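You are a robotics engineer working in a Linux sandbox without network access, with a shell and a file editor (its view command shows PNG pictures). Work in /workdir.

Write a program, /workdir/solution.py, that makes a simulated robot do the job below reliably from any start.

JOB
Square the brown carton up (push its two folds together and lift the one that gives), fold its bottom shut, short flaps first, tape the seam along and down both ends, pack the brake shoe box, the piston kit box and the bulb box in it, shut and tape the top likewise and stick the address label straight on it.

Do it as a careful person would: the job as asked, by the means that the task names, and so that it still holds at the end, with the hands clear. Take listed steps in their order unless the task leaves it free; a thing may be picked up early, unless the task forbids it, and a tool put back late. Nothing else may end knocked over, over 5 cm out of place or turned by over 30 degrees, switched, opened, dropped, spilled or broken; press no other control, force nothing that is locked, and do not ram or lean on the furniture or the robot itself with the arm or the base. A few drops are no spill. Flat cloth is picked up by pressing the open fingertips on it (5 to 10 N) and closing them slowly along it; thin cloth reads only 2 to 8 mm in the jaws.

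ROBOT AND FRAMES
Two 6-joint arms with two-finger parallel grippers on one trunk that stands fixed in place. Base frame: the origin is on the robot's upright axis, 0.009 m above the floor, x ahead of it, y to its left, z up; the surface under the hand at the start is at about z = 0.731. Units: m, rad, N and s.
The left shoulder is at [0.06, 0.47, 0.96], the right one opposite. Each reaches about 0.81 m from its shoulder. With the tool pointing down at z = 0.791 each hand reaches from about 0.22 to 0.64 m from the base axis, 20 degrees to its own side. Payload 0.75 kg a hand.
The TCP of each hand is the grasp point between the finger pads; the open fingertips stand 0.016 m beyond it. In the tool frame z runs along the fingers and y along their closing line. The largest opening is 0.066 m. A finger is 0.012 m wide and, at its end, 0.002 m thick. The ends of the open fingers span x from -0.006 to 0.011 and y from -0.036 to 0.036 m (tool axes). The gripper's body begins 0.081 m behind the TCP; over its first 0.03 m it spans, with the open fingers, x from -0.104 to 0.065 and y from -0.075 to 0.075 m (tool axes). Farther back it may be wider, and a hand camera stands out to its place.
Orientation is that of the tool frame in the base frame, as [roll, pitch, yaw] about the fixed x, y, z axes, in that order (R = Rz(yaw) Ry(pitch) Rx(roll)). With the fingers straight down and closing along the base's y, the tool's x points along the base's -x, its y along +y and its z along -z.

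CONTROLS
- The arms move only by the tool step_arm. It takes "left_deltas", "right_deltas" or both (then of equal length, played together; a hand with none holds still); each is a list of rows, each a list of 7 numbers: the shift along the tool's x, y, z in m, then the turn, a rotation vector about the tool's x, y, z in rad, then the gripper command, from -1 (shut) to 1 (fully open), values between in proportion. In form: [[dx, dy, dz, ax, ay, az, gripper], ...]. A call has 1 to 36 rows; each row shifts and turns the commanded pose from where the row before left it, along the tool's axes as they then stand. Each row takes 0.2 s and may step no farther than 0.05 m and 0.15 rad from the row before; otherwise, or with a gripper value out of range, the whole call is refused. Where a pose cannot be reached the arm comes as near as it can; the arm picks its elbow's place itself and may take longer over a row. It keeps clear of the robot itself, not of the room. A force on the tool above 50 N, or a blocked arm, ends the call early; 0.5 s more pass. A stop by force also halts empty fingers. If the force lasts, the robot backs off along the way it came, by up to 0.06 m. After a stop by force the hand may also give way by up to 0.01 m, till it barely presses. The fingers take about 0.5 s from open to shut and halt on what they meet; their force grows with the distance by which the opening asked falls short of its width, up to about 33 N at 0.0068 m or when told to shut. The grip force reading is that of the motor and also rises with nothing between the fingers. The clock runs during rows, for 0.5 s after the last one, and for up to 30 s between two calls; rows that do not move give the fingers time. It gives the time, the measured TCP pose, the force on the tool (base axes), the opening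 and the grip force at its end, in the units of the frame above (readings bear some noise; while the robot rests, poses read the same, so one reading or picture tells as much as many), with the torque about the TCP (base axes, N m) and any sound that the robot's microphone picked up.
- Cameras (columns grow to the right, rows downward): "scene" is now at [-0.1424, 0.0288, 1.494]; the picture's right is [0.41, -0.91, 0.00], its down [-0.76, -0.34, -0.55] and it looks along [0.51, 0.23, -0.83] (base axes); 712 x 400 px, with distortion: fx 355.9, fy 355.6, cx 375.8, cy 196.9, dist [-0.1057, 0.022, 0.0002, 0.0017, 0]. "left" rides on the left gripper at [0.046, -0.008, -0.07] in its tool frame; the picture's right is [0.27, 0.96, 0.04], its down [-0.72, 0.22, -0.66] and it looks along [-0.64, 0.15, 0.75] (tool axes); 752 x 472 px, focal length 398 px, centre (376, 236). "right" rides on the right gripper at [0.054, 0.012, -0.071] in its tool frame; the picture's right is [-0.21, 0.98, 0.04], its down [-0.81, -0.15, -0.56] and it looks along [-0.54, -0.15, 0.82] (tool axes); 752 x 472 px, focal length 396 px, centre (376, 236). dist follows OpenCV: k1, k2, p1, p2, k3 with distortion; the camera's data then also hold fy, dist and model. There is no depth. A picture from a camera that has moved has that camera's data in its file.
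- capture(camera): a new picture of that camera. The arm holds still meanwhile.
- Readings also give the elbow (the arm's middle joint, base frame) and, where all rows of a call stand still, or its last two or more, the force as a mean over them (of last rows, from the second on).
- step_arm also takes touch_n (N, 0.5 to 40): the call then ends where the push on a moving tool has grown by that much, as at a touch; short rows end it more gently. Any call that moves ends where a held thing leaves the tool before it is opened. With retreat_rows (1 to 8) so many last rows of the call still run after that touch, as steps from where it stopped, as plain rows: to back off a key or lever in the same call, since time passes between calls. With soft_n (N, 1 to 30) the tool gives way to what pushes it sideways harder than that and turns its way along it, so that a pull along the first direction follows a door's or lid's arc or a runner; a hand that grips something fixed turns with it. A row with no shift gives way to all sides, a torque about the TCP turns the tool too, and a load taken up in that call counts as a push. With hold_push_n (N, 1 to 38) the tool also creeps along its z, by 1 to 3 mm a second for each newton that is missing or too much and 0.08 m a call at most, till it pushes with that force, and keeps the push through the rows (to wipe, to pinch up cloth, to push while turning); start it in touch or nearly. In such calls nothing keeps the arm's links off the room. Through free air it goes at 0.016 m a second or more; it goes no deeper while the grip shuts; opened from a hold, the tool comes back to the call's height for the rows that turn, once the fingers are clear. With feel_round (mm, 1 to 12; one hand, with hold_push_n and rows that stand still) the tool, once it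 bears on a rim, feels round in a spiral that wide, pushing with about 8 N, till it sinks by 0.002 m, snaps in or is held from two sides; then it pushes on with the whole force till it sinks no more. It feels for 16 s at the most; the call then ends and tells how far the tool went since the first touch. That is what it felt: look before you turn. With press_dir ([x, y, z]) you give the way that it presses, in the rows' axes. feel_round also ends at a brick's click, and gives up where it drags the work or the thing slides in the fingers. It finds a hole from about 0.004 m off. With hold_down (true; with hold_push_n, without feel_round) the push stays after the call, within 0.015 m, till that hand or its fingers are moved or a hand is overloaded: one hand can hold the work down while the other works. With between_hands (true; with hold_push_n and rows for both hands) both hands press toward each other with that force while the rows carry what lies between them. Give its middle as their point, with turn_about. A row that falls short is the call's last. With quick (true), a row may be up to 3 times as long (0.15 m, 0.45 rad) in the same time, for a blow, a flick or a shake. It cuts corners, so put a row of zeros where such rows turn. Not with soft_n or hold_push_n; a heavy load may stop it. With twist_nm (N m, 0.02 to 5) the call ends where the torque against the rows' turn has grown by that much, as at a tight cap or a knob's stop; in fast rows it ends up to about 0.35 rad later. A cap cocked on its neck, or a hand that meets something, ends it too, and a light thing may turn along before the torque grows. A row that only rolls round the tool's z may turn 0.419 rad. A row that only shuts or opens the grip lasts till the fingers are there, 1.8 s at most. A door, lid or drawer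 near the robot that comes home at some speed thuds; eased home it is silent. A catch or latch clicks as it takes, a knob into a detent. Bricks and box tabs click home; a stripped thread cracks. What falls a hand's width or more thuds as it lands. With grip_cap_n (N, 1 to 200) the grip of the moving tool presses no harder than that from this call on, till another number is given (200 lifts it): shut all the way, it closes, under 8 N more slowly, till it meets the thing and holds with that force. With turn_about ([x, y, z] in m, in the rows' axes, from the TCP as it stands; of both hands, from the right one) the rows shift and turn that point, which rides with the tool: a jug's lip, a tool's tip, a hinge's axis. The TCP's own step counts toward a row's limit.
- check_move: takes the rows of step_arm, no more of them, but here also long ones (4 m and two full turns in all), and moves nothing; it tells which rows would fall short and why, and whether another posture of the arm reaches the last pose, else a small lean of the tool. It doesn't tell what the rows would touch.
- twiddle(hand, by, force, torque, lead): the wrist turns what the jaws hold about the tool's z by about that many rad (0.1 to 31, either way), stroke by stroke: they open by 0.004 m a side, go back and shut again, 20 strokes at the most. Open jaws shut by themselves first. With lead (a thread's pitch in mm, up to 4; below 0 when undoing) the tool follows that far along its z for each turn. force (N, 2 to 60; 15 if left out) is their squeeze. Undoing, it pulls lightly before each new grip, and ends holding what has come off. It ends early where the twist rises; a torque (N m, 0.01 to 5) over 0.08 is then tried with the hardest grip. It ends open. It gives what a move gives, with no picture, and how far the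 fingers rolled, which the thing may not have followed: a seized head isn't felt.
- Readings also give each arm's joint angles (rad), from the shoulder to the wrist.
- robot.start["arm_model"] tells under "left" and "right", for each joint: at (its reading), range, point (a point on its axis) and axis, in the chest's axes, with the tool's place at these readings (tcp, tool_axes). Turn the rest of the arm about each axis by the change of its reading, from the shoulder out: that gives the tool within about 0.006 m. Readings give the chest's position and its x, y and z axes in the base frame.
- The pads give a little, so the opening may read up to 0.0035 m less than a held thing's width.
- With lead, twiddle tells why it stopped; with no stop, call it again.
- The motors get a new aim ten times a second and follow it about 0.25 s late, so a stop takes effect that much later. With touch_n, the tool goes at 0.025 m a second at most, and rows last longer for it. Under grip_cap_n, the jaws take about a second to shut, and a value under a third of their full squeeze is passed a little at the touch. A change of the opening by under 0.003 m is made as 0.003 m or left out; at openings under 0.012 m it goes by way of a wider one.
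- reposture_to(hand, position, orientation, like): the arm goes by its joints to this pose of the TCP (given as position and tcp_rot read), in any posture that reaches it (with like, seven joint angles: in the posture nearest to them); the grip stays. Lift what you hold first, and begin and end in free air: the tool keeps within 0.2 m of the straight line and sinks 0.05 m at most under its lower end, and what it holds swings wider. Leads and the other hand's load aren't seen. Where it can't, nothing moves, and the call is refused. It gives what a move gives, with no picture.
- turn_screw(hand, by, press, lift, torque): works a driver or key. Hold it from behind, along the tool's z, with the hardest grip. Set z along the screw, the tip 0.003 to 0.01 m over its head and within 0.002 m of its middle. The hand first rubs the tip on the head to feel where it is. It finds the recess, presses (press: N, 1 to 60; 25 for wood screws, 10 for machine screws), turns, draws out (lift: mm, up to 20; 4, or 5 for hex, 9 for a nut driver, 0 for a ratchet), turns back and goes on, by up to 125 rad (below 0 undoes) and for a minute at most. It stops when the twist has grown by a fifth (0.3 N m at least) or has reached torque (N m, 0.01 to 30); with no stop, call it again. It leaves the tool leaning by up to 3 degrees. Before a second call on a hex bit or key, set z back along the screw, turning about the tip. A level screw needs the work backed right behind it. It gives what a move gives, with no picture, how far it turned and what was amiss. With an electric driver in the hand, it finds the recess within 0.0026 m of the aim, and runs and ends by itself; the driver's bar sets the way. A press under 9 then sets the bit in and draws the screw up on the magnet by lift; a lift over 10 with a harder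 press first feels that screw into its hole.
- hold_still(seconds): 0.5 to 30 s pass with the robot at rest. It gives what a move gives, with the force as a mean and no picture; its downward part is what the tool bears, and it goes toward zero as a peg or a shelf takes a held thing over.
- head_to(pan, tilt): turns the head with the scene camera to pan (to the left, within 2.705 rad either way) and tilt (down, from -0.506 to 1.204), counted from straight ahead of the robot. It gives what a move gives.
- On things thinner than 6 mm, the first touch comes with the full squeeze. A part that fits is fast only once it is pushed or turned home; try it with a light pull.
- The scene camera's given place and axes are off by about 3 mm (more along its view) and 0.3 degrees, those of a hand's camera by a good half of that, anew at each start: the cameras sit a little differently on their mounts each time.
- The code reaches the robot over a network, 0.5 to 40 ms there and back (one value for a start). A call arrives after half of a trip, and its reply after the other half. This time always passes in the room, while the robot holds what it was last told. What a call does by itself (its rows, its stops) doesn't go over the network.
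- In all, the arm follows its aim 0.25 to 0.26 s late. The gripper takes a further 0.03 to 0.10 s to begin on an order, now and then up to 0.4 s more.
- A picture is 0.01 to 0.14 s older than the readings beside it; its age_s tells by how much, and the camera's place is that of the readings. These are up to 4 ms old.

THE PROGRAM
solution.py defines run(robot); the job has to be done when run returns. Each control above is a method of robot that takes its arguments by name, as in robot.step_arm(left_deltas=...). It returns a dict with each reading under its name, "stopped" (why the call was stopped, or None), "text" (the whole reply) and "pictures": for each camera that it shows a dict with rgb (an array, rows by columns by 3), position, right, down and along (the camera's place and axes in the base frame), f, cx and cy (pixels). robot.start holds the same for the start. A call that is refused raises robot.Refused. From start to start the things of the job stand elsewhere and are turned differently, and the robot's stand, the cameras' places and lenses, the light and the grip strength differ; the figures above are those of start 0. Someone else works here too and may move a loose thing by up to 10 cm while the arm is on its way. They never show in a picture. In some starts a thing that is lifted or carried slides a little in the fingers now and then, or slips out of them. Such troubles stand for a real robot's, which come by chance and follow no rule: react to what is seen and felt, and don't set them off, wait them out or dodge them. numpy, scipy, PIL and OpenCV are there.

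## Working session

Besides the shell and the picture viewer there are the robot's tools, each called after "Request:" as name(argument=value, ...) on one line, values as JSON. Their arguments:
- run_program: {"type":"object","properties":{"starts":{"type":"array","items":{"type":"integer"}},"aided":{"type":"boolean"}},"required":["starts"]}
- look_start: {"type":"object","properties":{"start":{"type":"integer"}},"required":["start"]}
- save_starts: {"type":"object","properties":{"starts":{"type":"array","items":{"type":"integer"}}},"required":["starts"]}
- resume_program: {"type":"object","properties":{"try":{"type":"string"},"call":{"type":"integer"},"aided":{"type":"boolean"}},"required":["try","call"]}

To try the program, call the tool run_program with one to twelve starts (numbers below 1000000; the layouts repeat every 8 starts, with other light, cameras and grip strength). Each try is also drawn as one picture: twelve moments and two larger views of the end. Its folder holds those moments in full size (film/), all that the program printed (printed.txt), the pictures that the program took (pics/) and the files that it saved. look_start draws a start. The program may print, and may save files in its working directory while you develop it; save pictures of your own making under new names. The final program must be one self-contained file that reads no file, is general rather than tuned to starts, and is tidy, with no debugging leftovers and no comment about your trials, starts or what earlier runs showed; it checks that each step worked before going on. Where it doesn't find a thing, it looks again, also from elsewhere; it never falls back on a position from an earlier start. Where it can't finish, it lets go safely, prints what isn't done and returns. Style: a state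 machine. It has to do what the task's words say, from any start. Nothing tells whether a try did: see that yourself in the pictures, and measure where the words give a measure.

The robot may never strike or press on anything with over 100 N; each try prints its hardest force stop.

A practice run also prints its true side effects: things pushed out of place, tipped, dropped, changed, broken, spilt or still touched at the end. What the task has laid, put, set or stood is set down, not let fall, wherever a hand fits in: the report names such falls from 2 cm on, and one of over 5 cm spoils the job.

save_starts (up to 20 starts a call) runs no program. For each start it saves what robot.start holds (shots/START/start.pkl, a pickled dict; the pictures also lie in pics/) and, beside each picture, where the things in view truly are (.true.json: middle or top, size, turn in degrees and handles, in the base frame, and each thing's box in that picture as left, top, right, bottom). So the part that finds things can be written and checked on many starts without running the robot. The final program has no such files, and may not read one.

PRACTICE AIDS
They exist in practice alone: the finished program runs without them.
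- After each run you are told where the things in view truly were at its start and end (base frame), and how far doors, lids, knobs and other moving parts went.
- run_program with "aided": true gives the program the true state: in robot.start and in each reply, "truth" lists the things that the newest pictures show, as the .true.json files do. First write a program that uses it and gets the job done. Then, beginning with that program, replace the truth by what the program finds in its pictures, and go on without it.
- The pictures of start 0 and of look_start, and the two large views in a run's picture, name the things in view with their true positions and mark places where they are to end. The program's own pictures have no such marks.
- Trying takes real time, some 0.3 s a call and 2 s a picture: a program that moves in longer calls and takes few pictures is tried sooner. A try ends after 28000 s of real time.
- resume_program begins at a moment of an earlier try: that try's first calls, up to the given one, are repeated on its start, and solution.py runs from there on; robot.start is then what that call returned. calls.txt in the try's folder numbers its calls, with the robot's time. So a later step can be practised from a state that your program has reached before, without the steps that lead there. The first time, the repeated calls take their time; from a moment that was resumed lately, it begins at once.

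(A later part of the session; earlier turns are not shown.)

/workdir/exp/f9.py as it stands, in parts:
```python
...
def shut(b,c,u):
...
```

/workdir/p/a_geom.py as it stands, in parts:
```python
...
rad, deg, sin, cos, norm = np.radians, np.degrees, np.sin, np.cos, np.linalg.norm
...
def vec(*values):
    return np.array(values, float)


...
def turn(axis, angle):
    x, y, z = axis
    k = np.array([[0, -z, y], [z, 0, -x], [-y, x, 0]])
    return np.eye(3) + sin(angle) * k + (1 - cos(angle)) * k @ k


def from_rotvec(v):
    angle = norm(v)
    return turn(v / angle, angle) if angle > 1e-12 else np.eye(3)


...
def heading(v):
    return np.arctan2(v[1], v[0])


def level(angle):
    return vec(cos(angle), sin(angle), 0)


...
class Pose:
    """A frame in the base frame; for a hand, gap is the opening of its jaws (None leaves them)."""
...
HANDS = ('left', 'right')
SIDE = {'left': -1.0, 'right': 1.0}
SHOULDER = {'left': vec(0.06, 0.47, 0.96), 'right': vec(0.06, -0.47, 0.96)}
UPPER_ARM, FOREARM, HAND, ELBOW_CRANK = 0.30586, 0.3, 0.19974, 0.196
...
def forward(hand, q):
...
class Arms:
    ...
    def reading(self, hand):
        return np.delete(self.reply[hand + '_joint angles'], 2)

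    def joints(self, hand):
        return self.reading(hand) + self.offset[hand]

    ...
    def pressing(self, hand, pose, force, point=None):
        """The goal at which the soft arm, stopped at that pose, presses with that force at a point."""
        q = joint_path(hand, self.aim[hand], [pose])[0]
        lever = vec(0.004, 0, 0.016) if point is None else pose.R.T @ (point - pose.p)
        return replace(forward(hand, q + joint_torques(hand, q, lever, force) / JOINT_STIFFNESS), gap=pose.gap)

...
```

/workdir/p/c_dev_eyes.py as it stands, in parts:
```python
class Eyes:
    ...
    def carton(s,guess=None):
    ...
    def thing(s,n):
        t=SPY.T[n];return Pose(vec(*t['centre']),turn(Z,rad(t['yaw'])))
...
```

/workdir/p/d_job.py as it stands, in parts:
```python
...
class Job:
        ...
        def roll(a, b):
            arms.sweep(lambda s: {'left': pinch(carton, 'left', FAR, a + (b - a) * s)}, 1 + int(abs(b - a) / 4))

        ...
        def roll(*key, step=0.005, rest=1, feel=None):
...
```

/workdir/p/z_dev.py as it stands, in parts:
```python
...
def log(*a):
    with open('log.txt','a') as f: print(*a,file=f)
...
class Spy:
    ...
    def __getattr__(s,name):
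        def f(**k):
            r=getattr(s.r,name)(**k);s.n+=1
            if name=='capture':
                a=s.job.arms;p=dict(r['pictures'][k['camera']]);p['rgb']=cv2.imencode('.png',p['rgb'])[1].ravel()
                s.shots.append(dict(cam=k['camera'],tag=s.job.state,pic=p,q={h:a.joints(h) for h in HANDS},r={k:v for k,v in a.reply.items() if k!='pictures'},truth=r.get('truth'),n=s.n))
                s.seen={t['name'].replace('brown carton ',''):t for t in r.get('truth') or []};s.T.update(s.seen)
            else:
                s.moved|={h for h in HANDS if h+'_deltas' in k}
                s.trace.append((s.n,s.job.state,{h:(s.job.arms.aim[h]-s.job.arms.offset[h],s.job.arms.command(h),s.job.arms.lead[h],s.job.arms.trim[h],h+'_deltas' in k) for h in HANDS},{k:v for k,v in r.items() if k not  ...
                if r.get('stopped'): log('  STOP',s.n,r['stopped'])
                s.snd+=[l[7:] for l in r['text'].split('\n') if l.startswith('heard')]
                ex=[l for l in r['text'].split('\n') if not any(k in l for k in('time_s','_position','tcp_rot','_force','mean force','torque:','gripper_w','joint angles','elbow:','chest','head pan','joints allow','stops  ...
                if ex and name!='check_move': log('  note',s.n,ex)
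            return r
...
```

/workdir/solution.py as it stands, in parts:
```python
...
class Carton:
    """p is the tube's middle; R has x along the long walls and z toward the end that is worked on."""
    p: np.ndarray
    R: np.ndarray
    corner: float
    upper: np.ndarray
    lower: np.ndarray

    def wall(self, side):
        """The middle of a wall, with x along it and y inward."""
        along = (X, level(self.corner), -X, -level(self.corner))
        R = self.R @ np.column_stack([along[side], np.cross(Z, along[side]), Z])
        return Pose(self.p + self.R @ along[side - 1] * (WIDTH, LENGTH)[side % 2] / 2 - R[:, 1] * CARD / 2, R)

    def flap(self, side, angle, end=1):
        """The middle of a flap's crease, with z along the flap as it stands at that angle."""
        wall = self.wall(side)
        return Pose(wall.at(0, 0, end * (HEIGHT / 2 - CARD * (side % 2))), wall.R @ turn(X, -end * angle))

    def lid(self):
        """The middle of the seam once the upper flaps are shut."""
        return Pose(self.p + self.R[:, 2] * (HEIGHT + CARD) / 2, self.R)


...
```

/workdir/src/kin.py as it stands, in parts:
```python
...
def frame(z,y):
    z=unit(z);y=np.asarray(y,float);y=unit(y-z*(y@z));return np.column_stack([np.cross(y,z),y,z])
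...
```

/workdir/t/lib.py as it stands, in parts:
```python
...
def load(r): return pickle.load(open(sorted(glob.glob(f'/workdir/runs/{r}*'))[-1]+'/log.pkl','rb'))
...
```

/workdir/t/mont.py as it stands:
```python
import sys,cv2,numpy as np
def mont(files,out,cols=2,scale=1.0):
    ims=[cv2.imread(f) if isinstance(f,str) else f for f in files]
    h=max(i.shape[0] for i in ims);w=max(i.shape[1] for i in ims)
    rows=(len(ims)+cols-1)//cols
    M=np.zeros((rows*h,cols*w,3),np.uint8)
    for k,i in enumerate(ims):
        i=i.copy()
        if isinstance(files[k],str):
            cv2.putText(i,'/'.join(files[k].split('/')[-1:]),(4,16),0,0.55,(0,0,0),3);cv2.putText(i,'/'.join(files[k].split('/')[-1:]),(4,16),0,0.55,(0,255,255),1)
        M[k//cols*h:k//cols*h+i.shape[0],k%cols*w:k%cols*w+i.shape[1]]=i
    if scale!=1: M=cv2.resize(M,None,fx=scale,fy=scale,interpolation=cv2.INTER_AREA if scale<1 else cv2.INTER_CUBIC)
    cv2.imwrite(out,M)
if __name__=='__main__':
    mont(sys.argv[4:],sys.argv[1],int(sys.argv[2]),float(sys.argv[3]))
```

View /workdir/t/a.png

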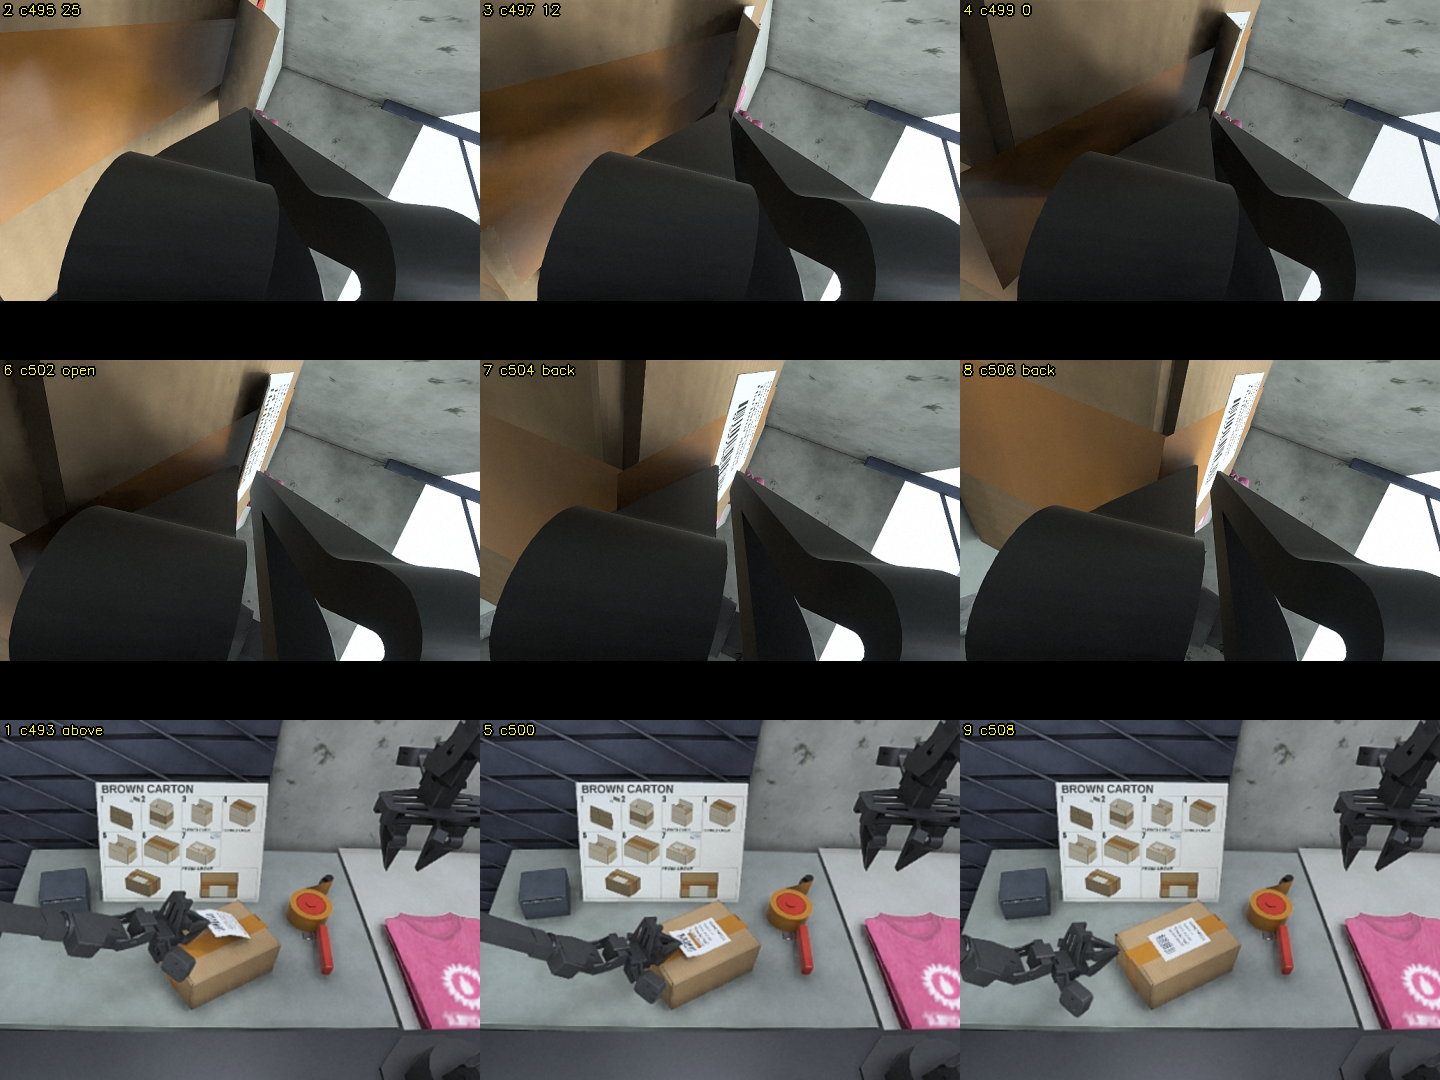

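```bash
cd /workdir
cat src/vis0.py; cat t/cal2.py; ls runs | head -30 | tr '\n' ' '; python3 - <<'E'
import cv2,numpy as np
I=[cv2.resize(cv2.imread(f'shots/{n}/pics/000_scene.png'),None,fx=0.66,fy=0.66,interpolation=cv2.INTER_AREA) for n in range(16)]
cv2.imwrite('t/a.png',np.vstack([np.hstack(I[i:i+4]) for i in range(0,16,4)]))
E
```

```text
def cam_axes(c): return np.array([c['right'],c['down'],c['along']])
def project(c,P):
    X=(np.atleast_2d(P)-c['position'])@cam_axes(c).T
    z=np.maximum(X[:,2],1e-3);x,y=X[:,0]/z,X[:,1]/z
    if 'dist' in c:
        k1,k2,p1,p2,k3=c['dist'];r=np.minimum(x*x+y*y,3.0);k=1+r*(k1+r*(k2+r*k3))
        x,y=x*k+2*p1*x*y+p2*(r+2*x*x),y*k+p1*(r+2*y*y)+2*p2*x*y
    return np.c_[c['f']*x+c['cx'],c.get('fy',c['f'])*y+c['cy']]
def rays(c,uv):
    uv=np.atleast_2d(uv).astype(float)
    x0,y0=(uv[:,0]-c['cx'])/c['f'],(uv[:,1]-c['cy'])/c.get('fy',c['f']);x,y=x0,y0
    if 'dist' in c:
        k1,k2,p1,p2,k3=c['dist']
        for _ in range(12):
            r=x*x+y*y;k=1+r*(k1+r*(k2+r*k3))
    return np.c_[x,y,np.ones(len(x))]@cam_axes(c)
def on_plane(c,uv,z):
    d=rays(c,uv);return c['position']+d*((z-c['position'][2])/d[:,2])[:,None]
from scipy.optimize import least_squares
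from scipy.ndimage import map_coordinates
CUBE=np.array([[a,b,c] for a in(-1,1) for b in(-1,1) for c in(-1,1)],float)
def slab(o,R,lo,hi):
    lo,hi=np.array(lo,float),np.array(hi,float)
    return o+((lo+hi)/2+CUBE*(hi-lo)/2)@R.T
def outline(cam,parts,step=4.0):
    """samples on the outline of a union of convex parts: vertex pairs, weights, outward normals"""
    hulls=[];I=[];J=[];T=[];N=[];U=[];K=[];base=0
    for k,V in enumerate(parts):
        if ((V-cam['position'])@cam['along']).min()<0.01: base+=len(V);continue
        uv=project(cam,V);ix=cv2.convexHull(uv.astype(np.float32),returnPoints=False).ravel()
        a,b=uv[ix],uv[np.roll(ix,-1)];d=b-a;L=np.linalg.norm(d,axis=1)+1e-9;n=np.c_[d[:,1],-d[:,0]]/L[:,None]
        n*=np.sign(((a+b)/2-uv.mean(0))[L.argmax()]@n[L.argmax()])
        hulls.append((n[L>1e-3],(n*a).sum(1)[L>1e-3]))
        for e in np.nonzero(L>1.5)[0]:
            m=int(min(80,max(1,L[e]/step)));t=(np.arange(m)+.5)/m
            I.append(np.full(m,base+ix[e]));J.append(np.full(m,base+ix[(e+1)%len(ix)]));T.append(t);N.append(np.tile(n[e],(m,1)))
        base+=len(V)
    if not I: return None
    I,J,T,N=map(np.concatenate,(I,J,T,N));V=np.vstack(parts);U=project(cam,V[I]+(V[J]-V[I])*T[:,None])
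    H,W=cam['rgb'].shape[:2];ok=(U[:,0]>3)&(U[:,0]<W-4)&(U[:,1]>3)&(U[:,1]<H-4)
    for off in (0.4,2.5):
        for n,c in hulls: ok&=((U+N*off)@n.T-c).max(1)>0
    return I[ok],J[ok],T[ok],N[ok],U[ok]
def seek(img,blind,U,N,reach,contrast):
    s=np.arange(-reach-3,reach+3.01,0.5);P=U[:,None]+N[:,None]*s[None,:,None]
    xy=[P[...,1]-0.5,P[...,0]-0.5]
    v=map_coordinates(img,xy,order=1,mode='nearest');b=map_coordinates(blind,xy,order=0,cval=1)
    g=sum(v[:,6-k:len(s)-6-k]-v[:,6+k:len(s)-6+k] for k in (1,2,3,4))/4
    hid=sum(b[:,6+k:len(s)-6+k] for k in range(-6,7))>0
    d=s[6:-6];sc=np.where(hid,0,np.minimum(g,contrast*3)+0.2*g)*(1-0.4*(d/reach)**2)
    k=np.clip(sc.argmax(1),1,len(d)-2);r=np.arange(len(U))
    for _ in range(4): k=np.clip(k+(g[r,k+1]>g[r,k]).astype(int)-(g[r,k-1]>g[r,k]),1,len(d)-2)
    a,m,c=g[r,k-1],g[r,k],g[r,k+1]
    return d[k]+0.25*np.clip((a-c)/np.minimum(a-2*m+c,-1e-9),-1,1),(m>contrast)&~hid[r,k]
CL,CW,CH,TH,FL=0.22,0.15,0.101,0.004,0.075
def carton_parts(o,R,sq,bot=(0,0,0,0),top=(0,0,0,0),g=(0.1265,0.1215,0.002,0.003)):
    """o: middle of front wall's inner face; R: x toward the right wall, y inward, z to the top. order front,right,back,left"""
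    w=A(np.cos(sq),np.sin(sq),0)*CW;a=A(-CL/2,0,0);b=-a;C=[a,b,b+w,a+w];out=[]
    for i in range(4):
        p,q=C[i],C[(i+1)%4];n=np.linalg.norm(q-p);x=(q-p)/n;M=R@np.column_stack([x,A(-x[1],x[0],0),A(0,0,1)]);p=o+R@p
        hh=CH/2-TH*(i%2);out.append(slab(p,M,(0,-TH,-hh),(n,0,hh)))
        for s,ang in((-1,bot[i]),(1,top[i])):
            out.append(slab(p+M[:,2]*s*hh-M[:,1]*TH/2,M@rx(-s*ang),(g[2+i%2],-TH/2,0),(n-g[2+i%2],TH/2,s*(g[i%2]-hh))))
    return out
exec(open('src/kin.py').read());exec(open('src/vis0.py').read())
import sys
def grav(h,q):
    p,R,e,w=fk(h,q,True);J=jac(h,q);ax=J[3:].T;pt=[SH[h],SH[h],e,w,w,w]
    ms=[(0.8,(SH[h]+e*2)/3,2),(0.75,(e+w)/2,3),(0.7,w+R[:,2]*0.085-R[:,0]*0.012,6)]
    return np.array([sum(ax[j]@np.cross(c-pt[j],A(0,0,-9.8*m)) for m,c,n in ms if j<n) for j in range(6)])
D=[]
for k,run in enumerate(sys.argv[1:]):
    res=pickle.load(open(run+'/cal.pkl','rb'))
    for m,h in enumerate(SH):
        prev=ik(h,A(0.35,0.45,1.08) if h=='left' else A(0.3,-0.55,1.08),DOWN)
        for hh,q,x,W in res:
            if hh==h: D.append((k*2+m,h,q,np.clip((q-prev)/0.01,-1,1),x,np.linalg.cholesky(W).T,grav(h,q)));prev=q
n=max(d[0] for d in D)+1
for mode in ('o','od','og','odg','odgs','ods'):
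    def f(z):
        o=z[:6*n].reshape(n,6);b=z[6*n:].reshape(3,6)
        return np.r_[np.concatenate([S@(jac(h,q)@(o[k]+b[0]*dr*('d' in mode)+b[1]*g*('g' in mode)+b[2]*np.tanh(g/0.03)*(np.arange(6)>2)*('s' in mode))-x) for k,h,q,dr,x,S,g in D]),z*2]
    r=least_squares(f,np.zeros(6*n+18),loss='soft_l1',f_scale=5)
    print(mode,r.cost,np.degrees(r.x[6*n:]).round(2))
print(np.degrees(r.x[:6*n]).reshape(n,6).round(2))
002_start0 003_start0 003_start3 004_start0 004_start3 005_start3 006_start3 007_start0 008_start3 009_start3 010_start3 011_start3 012_start3 013_start3 014_start3 015_start3 016_start3 017_start3 018_start3 019_start3 020_start3 021_start3 022_start3 023_start3 024_start3 025_start3 026_start3 027_start3 028_start3 029_start3 
```

View /workdir/t/a.png

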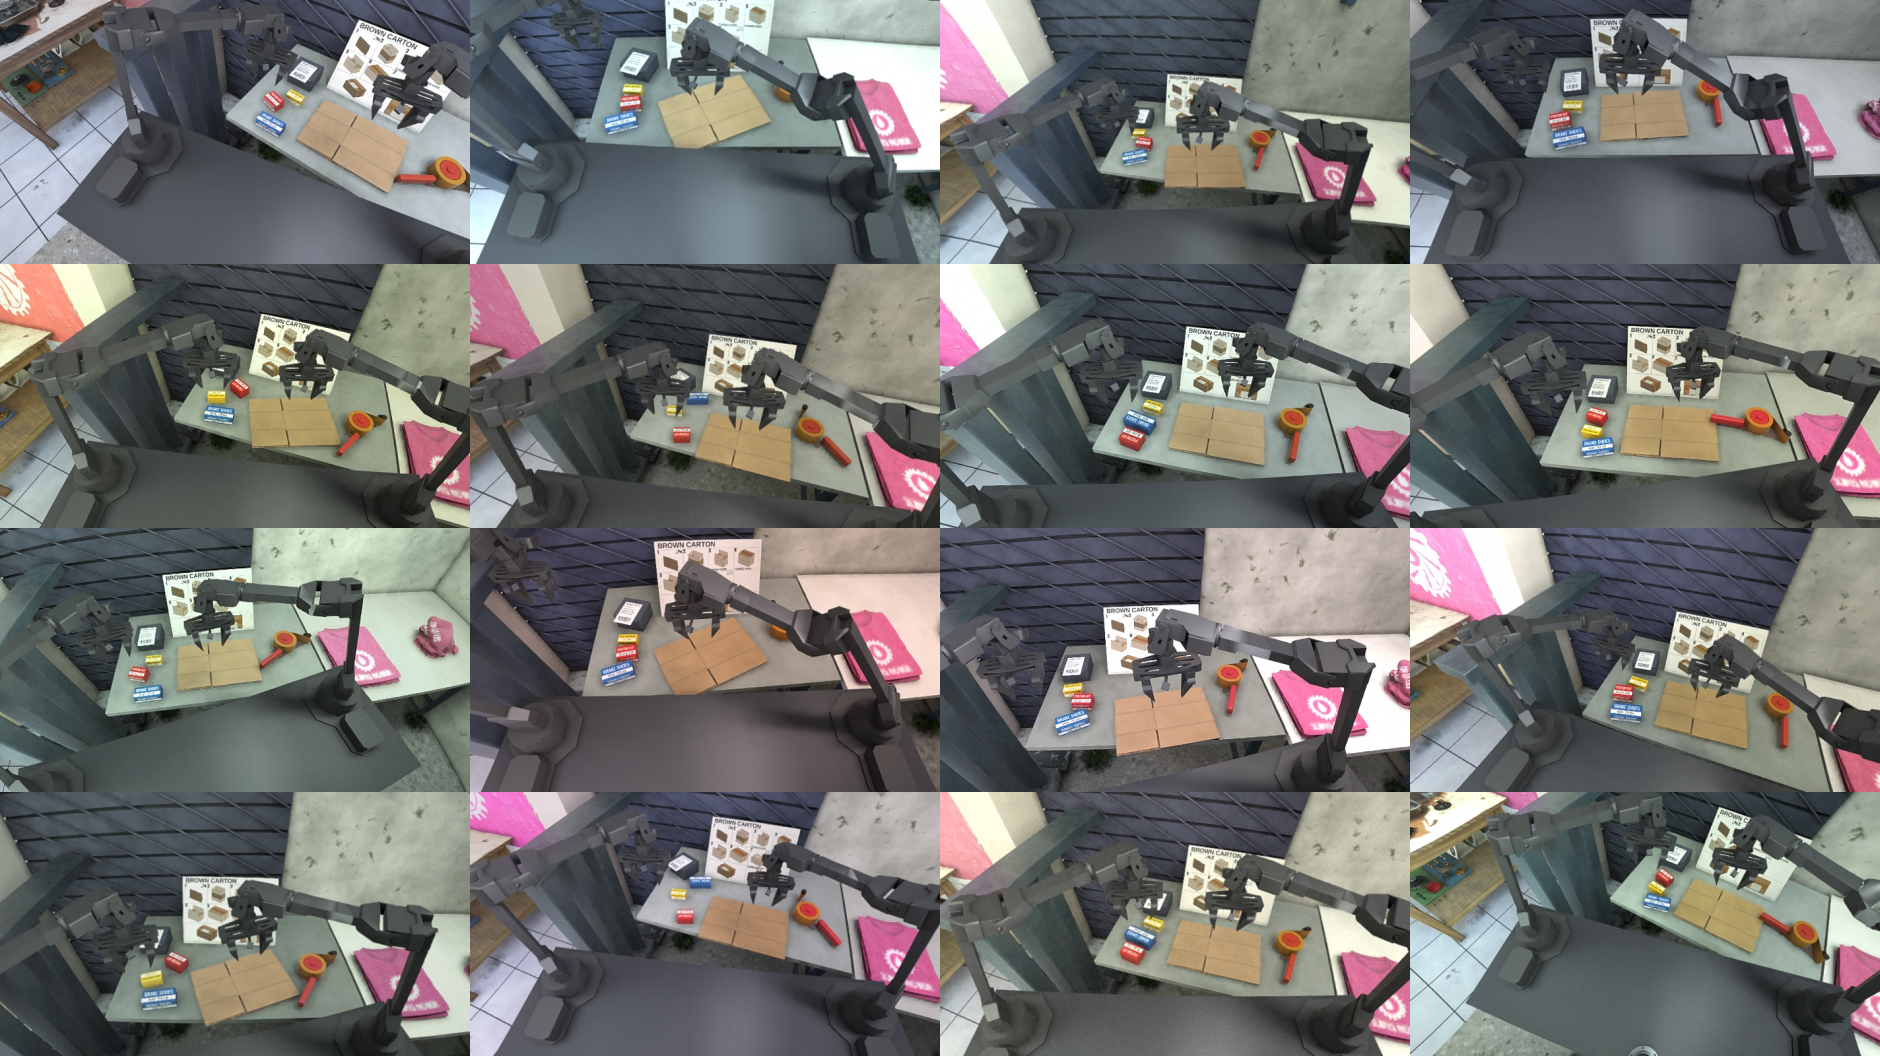

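```bash
cd /workdir && ls runs/*/cal.pkl; python3 t/cal2.py $(dirname $(ls runs/*/cal.pkl)); cat t/cal1.py | head -50; cat t/sol.py; ls runs/075_start3 runs/075_start3/pics | head -20; du -sh runs; df -h /workdir | tail -1
```

```text
runs/004_start0/cal.pkl
runs/004_start3/cal.pkl
o 5439.648057043871 [0. 0. 0. 0. 0. 0. 0. 0. 0. 0. 0. 0. 0. 0. 0. 0. 0. 0.]
od 5166.061534720912 [-0.02 -0.03 -0.07 -0.01  0.01 -0.04  0.    0.    0.    0.    0.    0.    0.    0.    0.    0.    0.    0.  ]
og 4332.737666131189 [-0.   -0.    0.   -0.    0.   -0.    0.    0.08 -0.13  0.5  -0.4  -0.94  0.    0.    0.    0.    0.    0.  ]
odg 4095.865236838045 [ 0.   -0.09 -0.04  0.05 -0.   -0.01 -0.    0.11 -0.17  0.63 -0.42 -1.4   0.    0.    0.    0.    0.    0.  ]
odgs 4047.0420753872004 [ 0.   -0.1  -0.05  0.04 -0.01 -0.    0.    0.11 -0.19  0.33 -0.47  4.56  0.    0.    0.    0.09  0.02 -0.3 ]
ods 4614.1524062957815 [-0.01 -0.05 -0.07  0.03 -0.   -0.03 -0.   -0.   -0.    0.    0.   -0.   -0.   -0.   -0.    0.15 -0.07 -0.17]
[[ 0.32 -0.   -0.45 -0.54  1.11 -2.83]
 [-1.31 -0.41  0.27  3.11  0.27 -1.52]
 [ 0.56 -0.14  0.57 -0.97 -1.76 -2.38]
 [ 0.9  -0.33  0.94 -0.86 -3.14  3.08]]
exec(open('src/kin.py').read());exec(open('src/vis0.py').read())
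import sys;sys.path.insert(0,'t')
from mont import *
L=pickle.load(open(sys.argv[1]+'/log.pkl','rb'))
T={t['name']:t for l in L for t in l['truth']}
cs=np.array([T[n]['centre'] for n in T if n.startswith('brown carton') and 'centre' in T[n]])
u=np.mean([np.subtract(T['brown carton back '+a]['centre'],T['brown carton left '+a]['centre']) for a in('wall','top flap','bottom flap')],0);u[2]=0;u=unit(u)
R=np.column_stack([u,A(0,0,1),np.cross(u,A(0,0,1))]);o=A(*T['brown carton']['centre'])+A(0,0,0.0024)
parts=carton_parts(o,R,np.radians(2))
bx=[]
for n in ('brake shoe box','piston kit box','bulb box'):
    t=T[n];bx.append(slab(A(*t['centre']),rz(np.radians(t['yaw'])),-A(*t['size'])/2,A(*t['size'])/2))
def moved(c,x,tcp):
    D=rv(x[3:]);c=dict(c);c['position']=tcp+x[:3]+D@(c['position']-tcp)
    for k in('right','down','along'): c[k]=D@c[k]
    return c
ims=[];res=[]
for l in L:
    c=l['pic'];h=l['cam'];im=cv2.GaussianBlur(c['rgb'].astype(np.float32),(0,0),0.7)
    br=(im[...,0]-im[...,2])/(im.sum(2)+30)
    blind=((im.sum(2)<np.percentile(im.sum(2),85)*0.55)&(br<0.06)).astype(np.uint8);blind=cv2.morphologyEx(blind,cv2.MORPH_OPEN,np.ones((9,9)))
    tcp,Rt=fk(h,l['q'][h]) if h!='scene' else (c['position'],np.eye(3))
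    x=np.zeros(6);V=np.vstack(parts)
    for reach in ((50,40,25,15,8,4,3) if h!='scene' else (8,4,3)):
        I,J,t,N,U=outline(moved(c,x,tcp),parts);d,ok=seek(br,blind,U,N,reach,0.04)
        P=(V[I]+(V[J]-V[I])*t[:,None])[ok];G=(U+N*d[:,None])[ok];N=N[ok]
        r=least_squares(lambda x:np.r_[((project(moved(c,x,tcp),P)-G)*N).sum(1)/(reach/3),x[:3]/0.01,x[3:]/0.1],x,loss='cauchy',x_scale=0.01);x=r.x
    sd=np.sqrt(np.diag(np.linalg.inv(r.jac.T@r.jac)))
    print(h[0],ok.sum(),np.median(abs(r.fun)).round(2),'dp',(x[:3]*1000).round(1),'dr',np.degrees(x[3:]).round(1),'tool',np.degrees(Rt.T@x[3:]).round(1),'sd',(sd[:3]*1000).max().round(1),np.degrees(sd[3:]).max().round(1),'dq',np.degrees(np.linalg.solve(jac(h,l['q'][h]),x)).round(1) if h!='scene' else '',l['q'].get(h,A(0)).round(1))
    if h!='scene': res.append((h,l['q'][h],x,r.jac.T@r.jac))
    im=c['rgb'][...,::-1].copy()
    for p,k in zip(U,ok): cv2.circle(im,(int(p[0]),int(p[1])),1,(0,255,0) if k else (0,0,255),-1)
    ims.append(im)
pickle.dump(res,open(sys.argv[1]+'/cal.pkl','wb'))
mont(ims[0:18:3],'t/a.png',3,0.65)
import sys,types,pickle,glob,numpy as np
m=types.ModuleType('sol');sys.modules['sol']=m;exec(compile(open('/workdir/solution.py').read(),'s','exec'),m.__dict__);from sol import *
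def jac(h,q):
    a=forward(h,q);J=[]
    for d in np.eye(6)*1e-6:
        b=forward(h,q+d);J.append(np.r_[b.p-a.p,to_rotvec(b.R@a.R.T)]/1e-6)
    return np.array(J).T
runs/075_start3:
calls.txt
film
film.png
log.pkl
log.txt
pics
printed.txt
saves.pkl
solution.py

runs/075_start3/pics:
543_left.json
543_left.png
544_scene.json
544_scene.png
548_scene.json
548_scene.png
550_left.json
550_left.png
1.5G	runs
/dev/vda        252G  2.9G   79G   4% /
```

```bash
cd /workdir && python3 - <<'E'
import json,glob,cv2,numpy as np
T={t['name']:t for f in glob.glob('shots/7/pics/*.true.json')+glob.glob('shots/15/pics/*.true.json') for t in json.load(open(f))['things']}
print(T['red tape gun'],T['carton leaflet'],T['brown carton'])
E
grep -l "right" runs/0[12]*/pics/*right.json | head -40 | tr '\n' ' '; cat t/v.py
```

```text
{'name': 'red tape gun', 'centre': [0.411, -0.495, 0.762], 'size': [0.307, 0.125, 0.058], 'yaw': -112.0, 'tilt': 0, 'foot_top_z': [0.733, 0.791], 'handles': [[0.431, -0.402, 0.762]]} {'name': 'carton leaflet', 'centre': [0.716, -0.246, 0.866], 'size': [0.42, 0.193, 0.265], 'yaw': -104.0, 'tilt': 0, 'foot_top_z': [0.733, 0.998], 'box': [0, 274, 46, 311]} {'name': 'brown carton', 'centre': [0.45, -0.102, 0.735], 'size': [0.22, 0.101, 0.004], 'yaw': -104.0, 'tilt': 0, 'foot_top_z': [0.733, 0.738], 'box': [204, 76, 216, 108]}
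runs/010_start3/pics/000_right.json runs/010_start3/pics/009_right.json runs/011_start3/pics/000_right.json runs/011_start3/pics/026_right.json runs/013_start3/pics/000_right.json runs/014_start3/pics/000_right.json runs/015_start3/pics/000_right.json runs/016_start3/pics/000_right.json runs/020_start3/pics/000_right.json runs/020_start3/pics/005_right.json runs/020_start3/pics/012_right.json runs/020_start3/pics/015_right.json runs/020_start3/pics/018_right.json runs/020_start3/pics/022_right.json runs/023_start3/pics/000_right.json runs/024_start3/pics/000_right.json runs/029_start3/pics/153_right.json # view shots of the newest (or given) run: v.py [run] sel crop scale cols
import sys,glob,pickle,os,cv2,numpy as np,argparse
sys.path.insert(0,'/workdir/t')
from mont import mont
ap=argparse.ArgumentParser();ap.add_argument('-r');ap.add_argument('-i');ap.add_argument('-c');ap.add_argument('-s',type=float,default=1);ap.add_argument('-n',type=int,default=3);ap.add_argument('-l',action='store_true');ap.add_argument('-cam')
a=ap.parse_args()
run=sorted(glob.glob('/workdir/runs/*'+(a.r or '')+'*'),key=os.path.getmtime)[-1]
if a.l and os.path.exists(run+'/log.txt'): print(open(run+'/log.txt').read())
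L=list(enumerate(pickle.load(open(run+'/log.pkl','rb'))))
if a.cam: L=[l for l in L if l[1]['cam'] in a.cam]
if a.i: L=eval(f'L[{a.i}]') if ':' in a.i else [L[int(i)] for i in a.i.split(',')]
ims=[];size=None
for k,l in L:
    im=l['pic']['rgb'];im=(cv2.imdecode(im,1) if im.ndim==1 else im)[...,::-1].copy()
    if a.c:
        x,y,w,h=map(int,a.c.split(','))
        if l['cam']=='scene': im=im[y:y+h,x:x+w]
        size=(int(w*a.s),int(h*a.s))
    s=a.s if size is None else min(size[0]/im.shape[1],size[1]/im.shape[0])
    im=cv2.resize(im,None,fx=s,fy=s,interpolation=cv2.INTER_CUBIC if s>1 else cv2.INTER_AREA)
    for c,t in(((0,0,0),3),((0,255,255),1)): cv2.putText(im,f"{k} c{l.get('n')} {l['tag']}",(3,14),0,0.45,c,t)
    ims.append(im)
mont(ims,'/workdir/t/a.png',a.n)
```

```bash
cd /workdir && mkdir -p old && cp -r p old/p075 && cat > p/b_things.py <<'E'
# ---------------------------------------------------------------- the things, as sets of convex solids

LENGTH, WIDTH, HEIGHT, CARD, FLAP = 0.22, 0.15, 0.101, 0.004, 0.0755
NEAR, RIGHT, FAR, LEFT = range(4)
LYING, STANDING, UPRIGHT = WIDTH / 2 + CARD, HEIGHT / 2 + FLAP, (HEIGHT + CARD) / 2

GUN_GRIP, GUN_ROLLER, ROLLER_RADIUS = vec(-0.055, -0.017, -0.004), vec(0.141, -0.05, 0), 0.0125
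GUN_THICKNESS, GUN_WEIGHT = 0.058, 3.5
GUN_IN_HAND = np.diag([1.0, -1, -1])

LABEL_LENGTH, LABEL_WIDTH, FEEDER_HEIGHT = 0.114, 0.076, 0.0755

BROWN, BLUE, RED, YELLOW, WHITE = vec(1, 0, -1), vec(-1, 0, 1), vec(1, -1.6, 0.6), vec(0, 0.6, -0.6), vec(0.1, 0.1, 0.1)
BOXES = {'brake shoe box': (BLUE, vec(0.115, 0.055, 0.042)), 'piston kit box': (RED, vec(0.075, 0.055, 0.045)),
         'bulb box': (YELLOW, vec(0.075, 0.038, 0.038))}

CUBE = np.array([(x, y, z) for x in (-0.5, 0.5) for y in (-0.5, 0.5) for z in (-0.5, 0.5)])
DRUM = np.array([level(angle) / 2 + Z * z for angle in np.arange(24) * np.pi / 12 for z in (-0.5, 0.5)])
FINGER = np.array([(x, y, z) for z, xs, thickness in ((16, (-4, 11), 2), (-30, (-17, 24), 20), (-52, (-25, 30), 24), (-79, (-17, 24), 24))
                   for x in xs for y in (0, thickness)]) / 1000
MOTOR = np.array([(x, y, z) for x, z in ((-100, -98), (-117, -126), (-74, -146), (-38, -140), (-38, -120)) for y in (-25, 25)]) / 1000


def solid(frame, middle, size, form=CUBE):
    return frame.p + (middle + form * size) @ frame.R.T


def hand_solids(pose, gap):
    fingers = [solid(pose, Y * side * gap / 2, (1, side, 1), FINGER) for side in (-1, 1)]
    return fingers + [solid(pose, (0.004, 0, -0.092), (0.041, 0.15, 0.025)), solid(pose, (0.045, 0, -0.084), (0.041, 0.042, 0.022)),
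                      solid(pose, 0, 1, MOTOR), solid(pose, (-0.005, 0, -0.165), (0.066, 0.06, 0.14))]


def arm_solids(hand, q, gap):
    base = turn(Z, SIDE[hand] * q[0])
    upper = Pose(SHOULDER[hand], base @ turn(Y, q[1] + ELBOW_CRANK))
    lower = Pose(upper.at(0, 0, UPPER_ARM), base @ turn(Y, q[1] + q[2]))
    return hand_solids(forward(hand, q), gap) + [solid(link, Z * 0.14, (0.07, 0.08, 0.36)) for link in (lower, upper)]


def distance(points, block):
    """How near the points come to a solid made from CUBE; below zero if one is inside."""
    edges = block[[4, 2, 1]] - block[0]
    lengths = norm(edges, axis=1)
    beyond = np.abs((points - block.mean(0)) @ edges.T) / lengths - lengths / 2
    return np.min(norm(np.maximum(beyond, 0), axis=1) + np.minimum(beyond.max(1), 0))


@dataclass
class Thing:
    p: np.ndarray
    R: np.ndarray
    shape: np.ndarray = 0.0
    name: str = ''
    at = Pose.at

    def varied(self, change):
        """The thing shifted by change[:3], turned by change[3] and reshaped by the rest."""
        return replace(self, p=self.p + change[:3], R=turn(Z, change[3]) @ self.R, shape=self.shape + change[4:] if len(change) > 4 else self.shape)

    def blocks(self):
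        """The room that the hands keep out of."""
        return self.solids()


@dataclass
class Carton(Thing):
    """p is the tube's middle; R has x along the long walls and z toward the end that is worked on.

    shape holds the angle between the walls, those of the four flaps at that end and that of the other end's flaps."""
    name: str = 'carton'
    colour = BROWN

    def wall(self, side):
        """The middle of a wall, with x along it and y inward."""
        along = (X, level(self.shape[0]), -X, -level(self.shape[0]))
        R = self.R @ turn(Z, heading(along[side]))
        return Pose(self.p + self.R @ along[side - 1] * (WIDTH, LENGTH)[side % 2] / 2 - R[:, 1] * CARD / 2, R)

    def flap(self, side, angle, end=1):
        """The middle of a flap's crease, with z along the flap as it stands at that angle."""
        wall = self.wall(side)
        return Pose(wall.at(0, 0, end * (HEIGHT / 2 - CARD * (side % 2))), wall.R @ turn(X, -end * angle))

    def flap_deg(self, side):
        return deg(self.shape[1 + side])

    def folded(self, *flaps_deg):
        return replace(self, shape=vec(self.shape[0], *rad(flaps_deg), self.shape[5]))

    def lid(self):
        """The middle of the seam once the flaps are shut."""
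        return Pose(self.at(0, 0, (HEIGHT + CARD) / 2), self.R)

    def solids(self):
        panels = []
        for side, length in enumerate((LENGTH, WIDTH) * 2):
            panels.append(solid(self.wall(side), 0, (length, CARD, HEIGHT - 2 * CARD * (side % 2))))
            for end, angle in ((1, self.shape[1 + side]), (-1, self.shape[5])):
                panels.append(solid(self.flap(side, angle, end), Z * end * FLAP / 2, (length - 0.005, CARD, FLAP)))
        return panels


class Box(Thing):
    """p is the middle of its foot; shape is its size over the usual one."""

    @property
    def colour(self):
        return BOXES[self.name][0]

    @property
    def size(self):
        return BOXES[self.name][1] * self.shape

    def solids(self):
        return [solid(self, Z * self.size[2] / 2, self.size)]


@dataclass
class Gun(Thing):
    """Lies on its side, with x from the handle toward the roller."""
    name: str = 'tape gun'
    colour = BROWN / 2

    def solids(self):
        return [solid(self, (-0.094, -0.017, 0), (0.12, 0.025, 0.03)), solid(self, (0.03, 0.005, 0), (0.11, 0.11, 0.05), DRUM)]

    def blocks(self):
        return [self.solids()[0], solid(self, (0.03, 0.005, 0), (0.105, 0.105, GUN_THICKNESS)), solid(self, (0.115, -0.04, 0), (0.08, 0.045, GUN_THICKNESS))]


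@dataclass
class Label(Thing):
    """x runs along it, away from the end that hangs over the feeder."""
    name: str = 'label'
    colour = WHITE

    def solids(self):
        return [solid(self, 0, (LABEL_LENGTH, LABEL_WIDTH, 0))]

    def blocks(self):
        return [solid(self, (0.014, 0, -FEEDER_HEIGHT / 2), (0.142, 0.12, FEEDER_HEIGHT))]


E
cat > p/c_eyes.py <<'E'
# ---------------------------------------------------------------- eyes

CAMERAS = ('left', 'right', 'scene')
OFFSET_SPREAD = rad([0.8, 0.8, 0.8, 2.5, 2.5, 2.5])
MOUNT_SPREAD = np.outer([0.6, 0.6, 1], [0.002, 0.002, 0.004, 0.004, 0.004, 0.004])


class View:
    """A picture and the place that it was taken from."""

    def __init__(self, name, picture, arms, mount_error):
        self.name = name
        self.rgb = cv2.GaussianBlur(np.asarray(picture['rgb'], np.float32), (0, 0), 0.6)
        self.lens = np.array([[picture['f'], 0, picture['cx'] - 0.5], [0, picture.get('fy', picture['f']), picture['cy'] - 0.5], [0, 0, 1]])
        self.distortion = vec(*picture.get('dist', [0] * 5))
        self.given = Pose(vec(*picture['position']), np.column_stack([picture[axis] for axis in ('right', 'down', 'along')]))
        self.reading = arms.reading(name) if name in HANDS else None
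        self.place(arms.offset.get(name), mount_error)
        self.blind = np.zeros(self.rgb.shape[:2], np.uint8)
        for hand in HANDS:
            solids = arm_solids(hand, arms.joints(hand), arms.width(hand))
            self.ignore(solids[:2] if hand == name else solids, 17 if name in HANDS else 5)

    def place(self, offset, mount_error):
        camera = Pose(self.given.at(*mount_error[:3]), self.given.R @ from_rotvec(mount_error[3:]))
        if self.name in HANDS:
            read, true = forward(self.name, self.reading), forward(self.name, self.reading + offset)
            camera = Pose(true.at(*read.R.T @ (camera.p - read.p)), true.R @ read.R.T @ camera.R)
        self.camera = camera

    def project(self, points):
        x, y, z = ((points - self.camera.p) @ self.camera.R).T
        x, y = x / np.maximum(z, 0.002), y / np.maximum(z, 0.002)
        k1, k2, p1, p2, k3 = self.distortion
        r = np.minimum(x * x + y * y, 2.0)
        gain = 1 + r * (k1 + r * (k2 + r * k3)) + 2 * (p1 * y + p2 * x)
        return np.stack([x * gain + p2 * r, y * gain + p1 * r], -1) * self.lens.diagonal()[:2] + self.lens[:2, 2]

    def on_level(self, pixel, z):
        flat = cv2.undistortPoints(vec(*pixel).reshape(1, 1, 2), self.lens, self.distortion).ravel()
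        ray = self.camera.R @ vec(*flat, 1)
        return self.camera.p + ray * (z - self.camera.p[2]) / ray[2]

    def cover(self, solids):
        mask = np.zeros_like(self.blind)
        for corners in solids:
            if np.max((corners - self.camera.p) @ self.camera.R[:, 2]) > 0:
                cv2.fillConvexPoly(mask, cv2.convexHull(np.int32(self.project(corners).clip(-2e4, 2e4).round())), 1)
        return mask

    def ignore(self, solids, margin=5):
        self.blind |= cv2.dilate(self.cover(solids), np.ones((margin, margin)))

    def tint(self, colour):
        """How much of a colour each pixel has, measured against the light around it."""
        return np.float32(self.rgb @ colour) / (cv2.blur(self.rgb.sum(2), (61, 61) if colour is WHITE else (13, 13)) + 30)

    def outline(self, solids):
        """Spots on the solids' outline, as weights of their corners, with the outward normals in the picture."""
        corners = np.vstack(solids)
        weights, normals, hulls = [np.zeros((0, len(corners)))], [np.zeros((0, 2))], []
        for own in np.split(np.eye(len(corners)), np.cumsum([len(part) for part in solids])[:-1]):
            if np.min((own @ corners - self.camera.p) @ self.camera.R[:, 2]) < 0.01:
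                continue
            own = own[cv2.convexHull(np.float32(self.project(own @ corners)), returnPoints=False).ravel()]
            pixels, sides = self.project(own @ corners), []
            for a, b, start, step in zip(own, np.roll(own, -1, 0), pixels, np.roll(pixels, -1, 0) - pixels):
                normal, count = vec(step[1], -step[0]) / (norm(step) + 1e-9), min(30, round(norm(step) / 3))
                sides.append([*normal, normal @ start])
                weights.append(a + np.outer(np.arange(0.5, count) / max(count, 1), b - a))
                normals.append(np.tile(normal, (count, 1)))
            hulls.append(np.array(sides))
        weights, normals = np.vstack(weights), np.vstack(normals)
        pixels = self.project(weights @ corners)
        free = sample(self.blind, pixels, order=0, cval=1) == 0
        for sides in hulls:
            for out in (0.4, 2.5):
                free &= np.max((pixels + normals * out) @ sides[:, :2].T - sides[:, 2], axis=1) > 0
        return weights[free], normals[free]

    def edges(self, thing, reach):
        """Pairs spots on a thing's outline with the pixels within reach at which its colour ends."""
        solids = thing.solids()
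        weights, normals = self.outline(solids)
        pixels, steps = self.project(weights @ np.vstack(solids)), np.arange(-reach - 3, reach + 3.1, 0.5)
        lines = pixels[:, None] + normals[:, None] * steps[:, None]
        drop = -gaussian_filter1d(sample(self.tint(thing.colour), lines, order=1, mode='nearest'), 2, order=1, mode='nearest')
        hidden = maximum_filter1d(sample(self.blind, lines, order=0, cval=1), 9) > 0
        peak = (drop >= maximum_filter1d(drop, 3)) & (drop > 0.005) & ~hidden & (np.abs(steps) <= reach)
        merit = peak * (np.minimum(drop, 0.016) + 0.2 * drop) * (1 - 0.4 * (steps / reach) ** 2)
        rows = np.flatnonzero(peak.any(1))
        best = merit[rows].argmax(1)
        before, top, after = (drop[rows, best + i] for i in (-1, 0, 1))
        out = steps[best] + 0.25 * (before - after) / (before - 2 * top + after - 1e-9)
        return Edges(self, weights[rows], normals[rows], pixels[rows] + normals[rows] * out[:, None], len(pixels))


@dataclass
class Edges:
    view: View
    weights: np.ndarray
    normals: np.ndarray
    pixels: np.ndarray
    sought: int

    def misfit(self, corners):
        return np.sum((self.view.project(self.weights @ corners) - self.pixels) * self.normals, axis=1)


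def sample(image, pixels, **options):
    return map_coordinates(image, [pixels[..., 1], pixels[..., 0]], **options)


def softened(misfit, scale):
    """Misfits in which strays count for little."""
    return np.sign(misfit) * np.sqrt(np.log1p((misfit / scale) ** 2))


def search(view, thing, turns_deg, radius):
    """The thing moved to where, within a radius, its shape stands out best in its colour."""
    seen = np.float32(1 - view.blind)
    tint = np.clip(view.tint(thing.colour), 0, 0.16) * seen
    zone = cv2.erode(view.cover([solid(Pose(thing.p, np.eye(3)), 0, (2 * radius, 2 * radius, 0), DRUM)]), None)
    best, found = -np.inf, thing
    for angle in rad(turns_deg):
        turned = thing.varied(vec(0, 0, 0, angle))
        inside = view.cover(turned.solids())
        whole = cv2.dilate(inside, np.ones((11, 11)))
        x, y, width, height = cv2.boundingRect(whole)
        if not width:
            continue
        means = []
        for part, unseen in ((inside, 0), (whole - inside, 0.08)):
            kernel = np.float32(part[y:y + height, x:x + width]) / part.sum()
            total, share = (cv2.filter2D(image, -1, kernel, borderType=cv2.BORDER_CONSTANT) for image in (tint, seen))
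            means.append((total + unseen * 0.2 * (1 - share)) / (0.2 + 0.8 * share))
        contrast = np.where(zone, means[0] - means[1], -np.inf)
        row, column = np.unravel_index(contrast.argmax(), contrast.shape)
        if contrast[row, column] > best:
            shift = vec(column - x - width // 2, row - y - height // 2)
            best, found = contrast[row, column], replace(turned, p=view.on_level(view.project(thing.p) + shift, thing.p[2]))
    return found


def refine(views, thing, spread, reaches=(6, 4, 2.5)):
    """Fits a thing's outline to pictures; spread says how freely each figure may vary. Also gives the share that fits."""
    basis = np.diag(spread)[np.nonzero(spread)]
    x = np.zeros(len(basis))
    for reach in reaches:
        found = [view.edges(thing.varied(x @ basis), reach) for view in views]

        def misfit(values):
            corners = np.vstack(thing.varied(values @ basis).solids())
            return np.concatenate([edges.misfit(corners) for edges in found])
        x = least_squares(lambda values: np.r_[softened(misfit(values), reach / 4), values], x, method='lm', xtol=1e-3, ftol=1e-4).x
    return thing.varied(x @ basis), np.sum(np.abs(misfit(x)) < reaches[-1] / 2) / max(20, sum(edges.sought for edges in found))


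class Eyes:
    def __init__(self, robot, arms):
        self.robot, self.arms = robot, arms
        self.mount_error = {camera: np.zeros(6) for camera in CAMERAS}

    def view(self, camera='scene'):
        self.arms.reply = self.robot.capture(camera=camera)
        return View(camera, self.arms.reply['pictures'][camera], self.arms, self.mount_error[camera])

    def calibrate(self, views, carton):
        """Finds the joints' offsets, the cameras' errors and the flat carton's place that explain all the views."""
        spread = np.r_[OFFSET_SPREAD, OFFSET_SPREAD, MOUNT_SPREAD.ravel(), 0.02, 0.02, 0.015, 0.05]

        def misfits(values):
            values = values * spread
            offsets, errors = dict(zip(HANDS, values[:12].reshape(2, 6))), dict(zip(CAMERAS, values[12:30].reshape(3, 6)))
            for view in views:
                view.place(offsets.get(view.name), errors[view.name])
            moved = carton.varied(values[30:])
            corners = np.vstack(moved.solids())
            return [edges.misfit(corners) for edges in found], moved, offsets, errors

        x, found = np.zeros(len(spread)), []
        for reach in (50, 30, 16, 8, 4, 3):
            moved = misfits(x)[1]
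            found = [view.edges(moved, reach if view.name in HANDS else min(reach, 8)) for view in views]
            x = least_squares(lambda values: np.r_[0.5 * softened(np.concatenate(misfits(values)[0]), reach / 3), values], x,
                              method='lm', xtol=1e-3, ftol=1e-4).x
        errors, moved, offsets, self.mount_error = misfits(x)
        for hand in HANDS:
            self.arms.aim[hand] = self.arms.aim[hand] + offsets[hand] - self.arms.offset[hand]
        self.arms.offset = offsets
        return moved, [np.sum(np.abs(error) < 2) / max(20, edges.sought) for error, edges in zip(errors, found)]


E
rm p/c_dev_eyes.py; sed -i 's/^from scipy.ndimage import map_coordinates/from scipy.ndimage import gaussian_filter1d, map_coordinates, maximum_filter1d/' p/a_geom.py
python3 - <<'E'
import pickle
L=pickle.load(open('/workdir/runs/004_start3/log.pkl','rb'));print(L[0].keys());print(L[0]['pic'].keys())
s=pickle.load(open('/workdir/shots/3/start.pkl','rb'));print(s.keys())
E
grep -n "capture" -A3 src/*.py | head -20; tail -3 runs/075_start3/calls.txt
```

```text
dict_keys(['cam', 'tag', 'pic', 'q', 'r', 'truth'])
dict_keys(['position', 'right', 'down', 'along', 'f', 'cx', 'cy', 'fy', 'dist', 'model', 'age_s', 'rgb'])
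dict_keys(['stopped', 'text', 'time_s', 'left_position', 'left_tcp_rot', 'left_force', 'left_wrist_torque', 'left_gripper_width', 'left_gripper_force', 'left_joint angles', 'left_elbow', 'right_position', 'right_tcp_rot', 'right_force', 'right_wrist_torque', 'right_gripper_width', 'right_gripper_force', 'right_joint angles', 'right_elbow', 'chest position', 'chest axes', 'head pan, tilt', 'pictures', 'arm_model'])
src/mot0.py:78:        c=s.robot.capture(camera=cam);p=c['pictures'][cam];s.ncall+=1
src/mot0.py-79-        s.log.append(dict(cam=cam,tag=tag,pic=p,q=dict(s.q),r={k:v for k,v in s.r.items() if k!='pictures'},truth=c.get('truth'),n=s.ncall))
src/mot0.py-80-        s.seen={t['name'].replace('brown carton ',''):t for t in c.get('truth') or []};s.T.update(s.seen)
src/mot0.py-81-        return p
506 766.6 s capture
507 768.2 s step_arm
508 768.2 s capture
```

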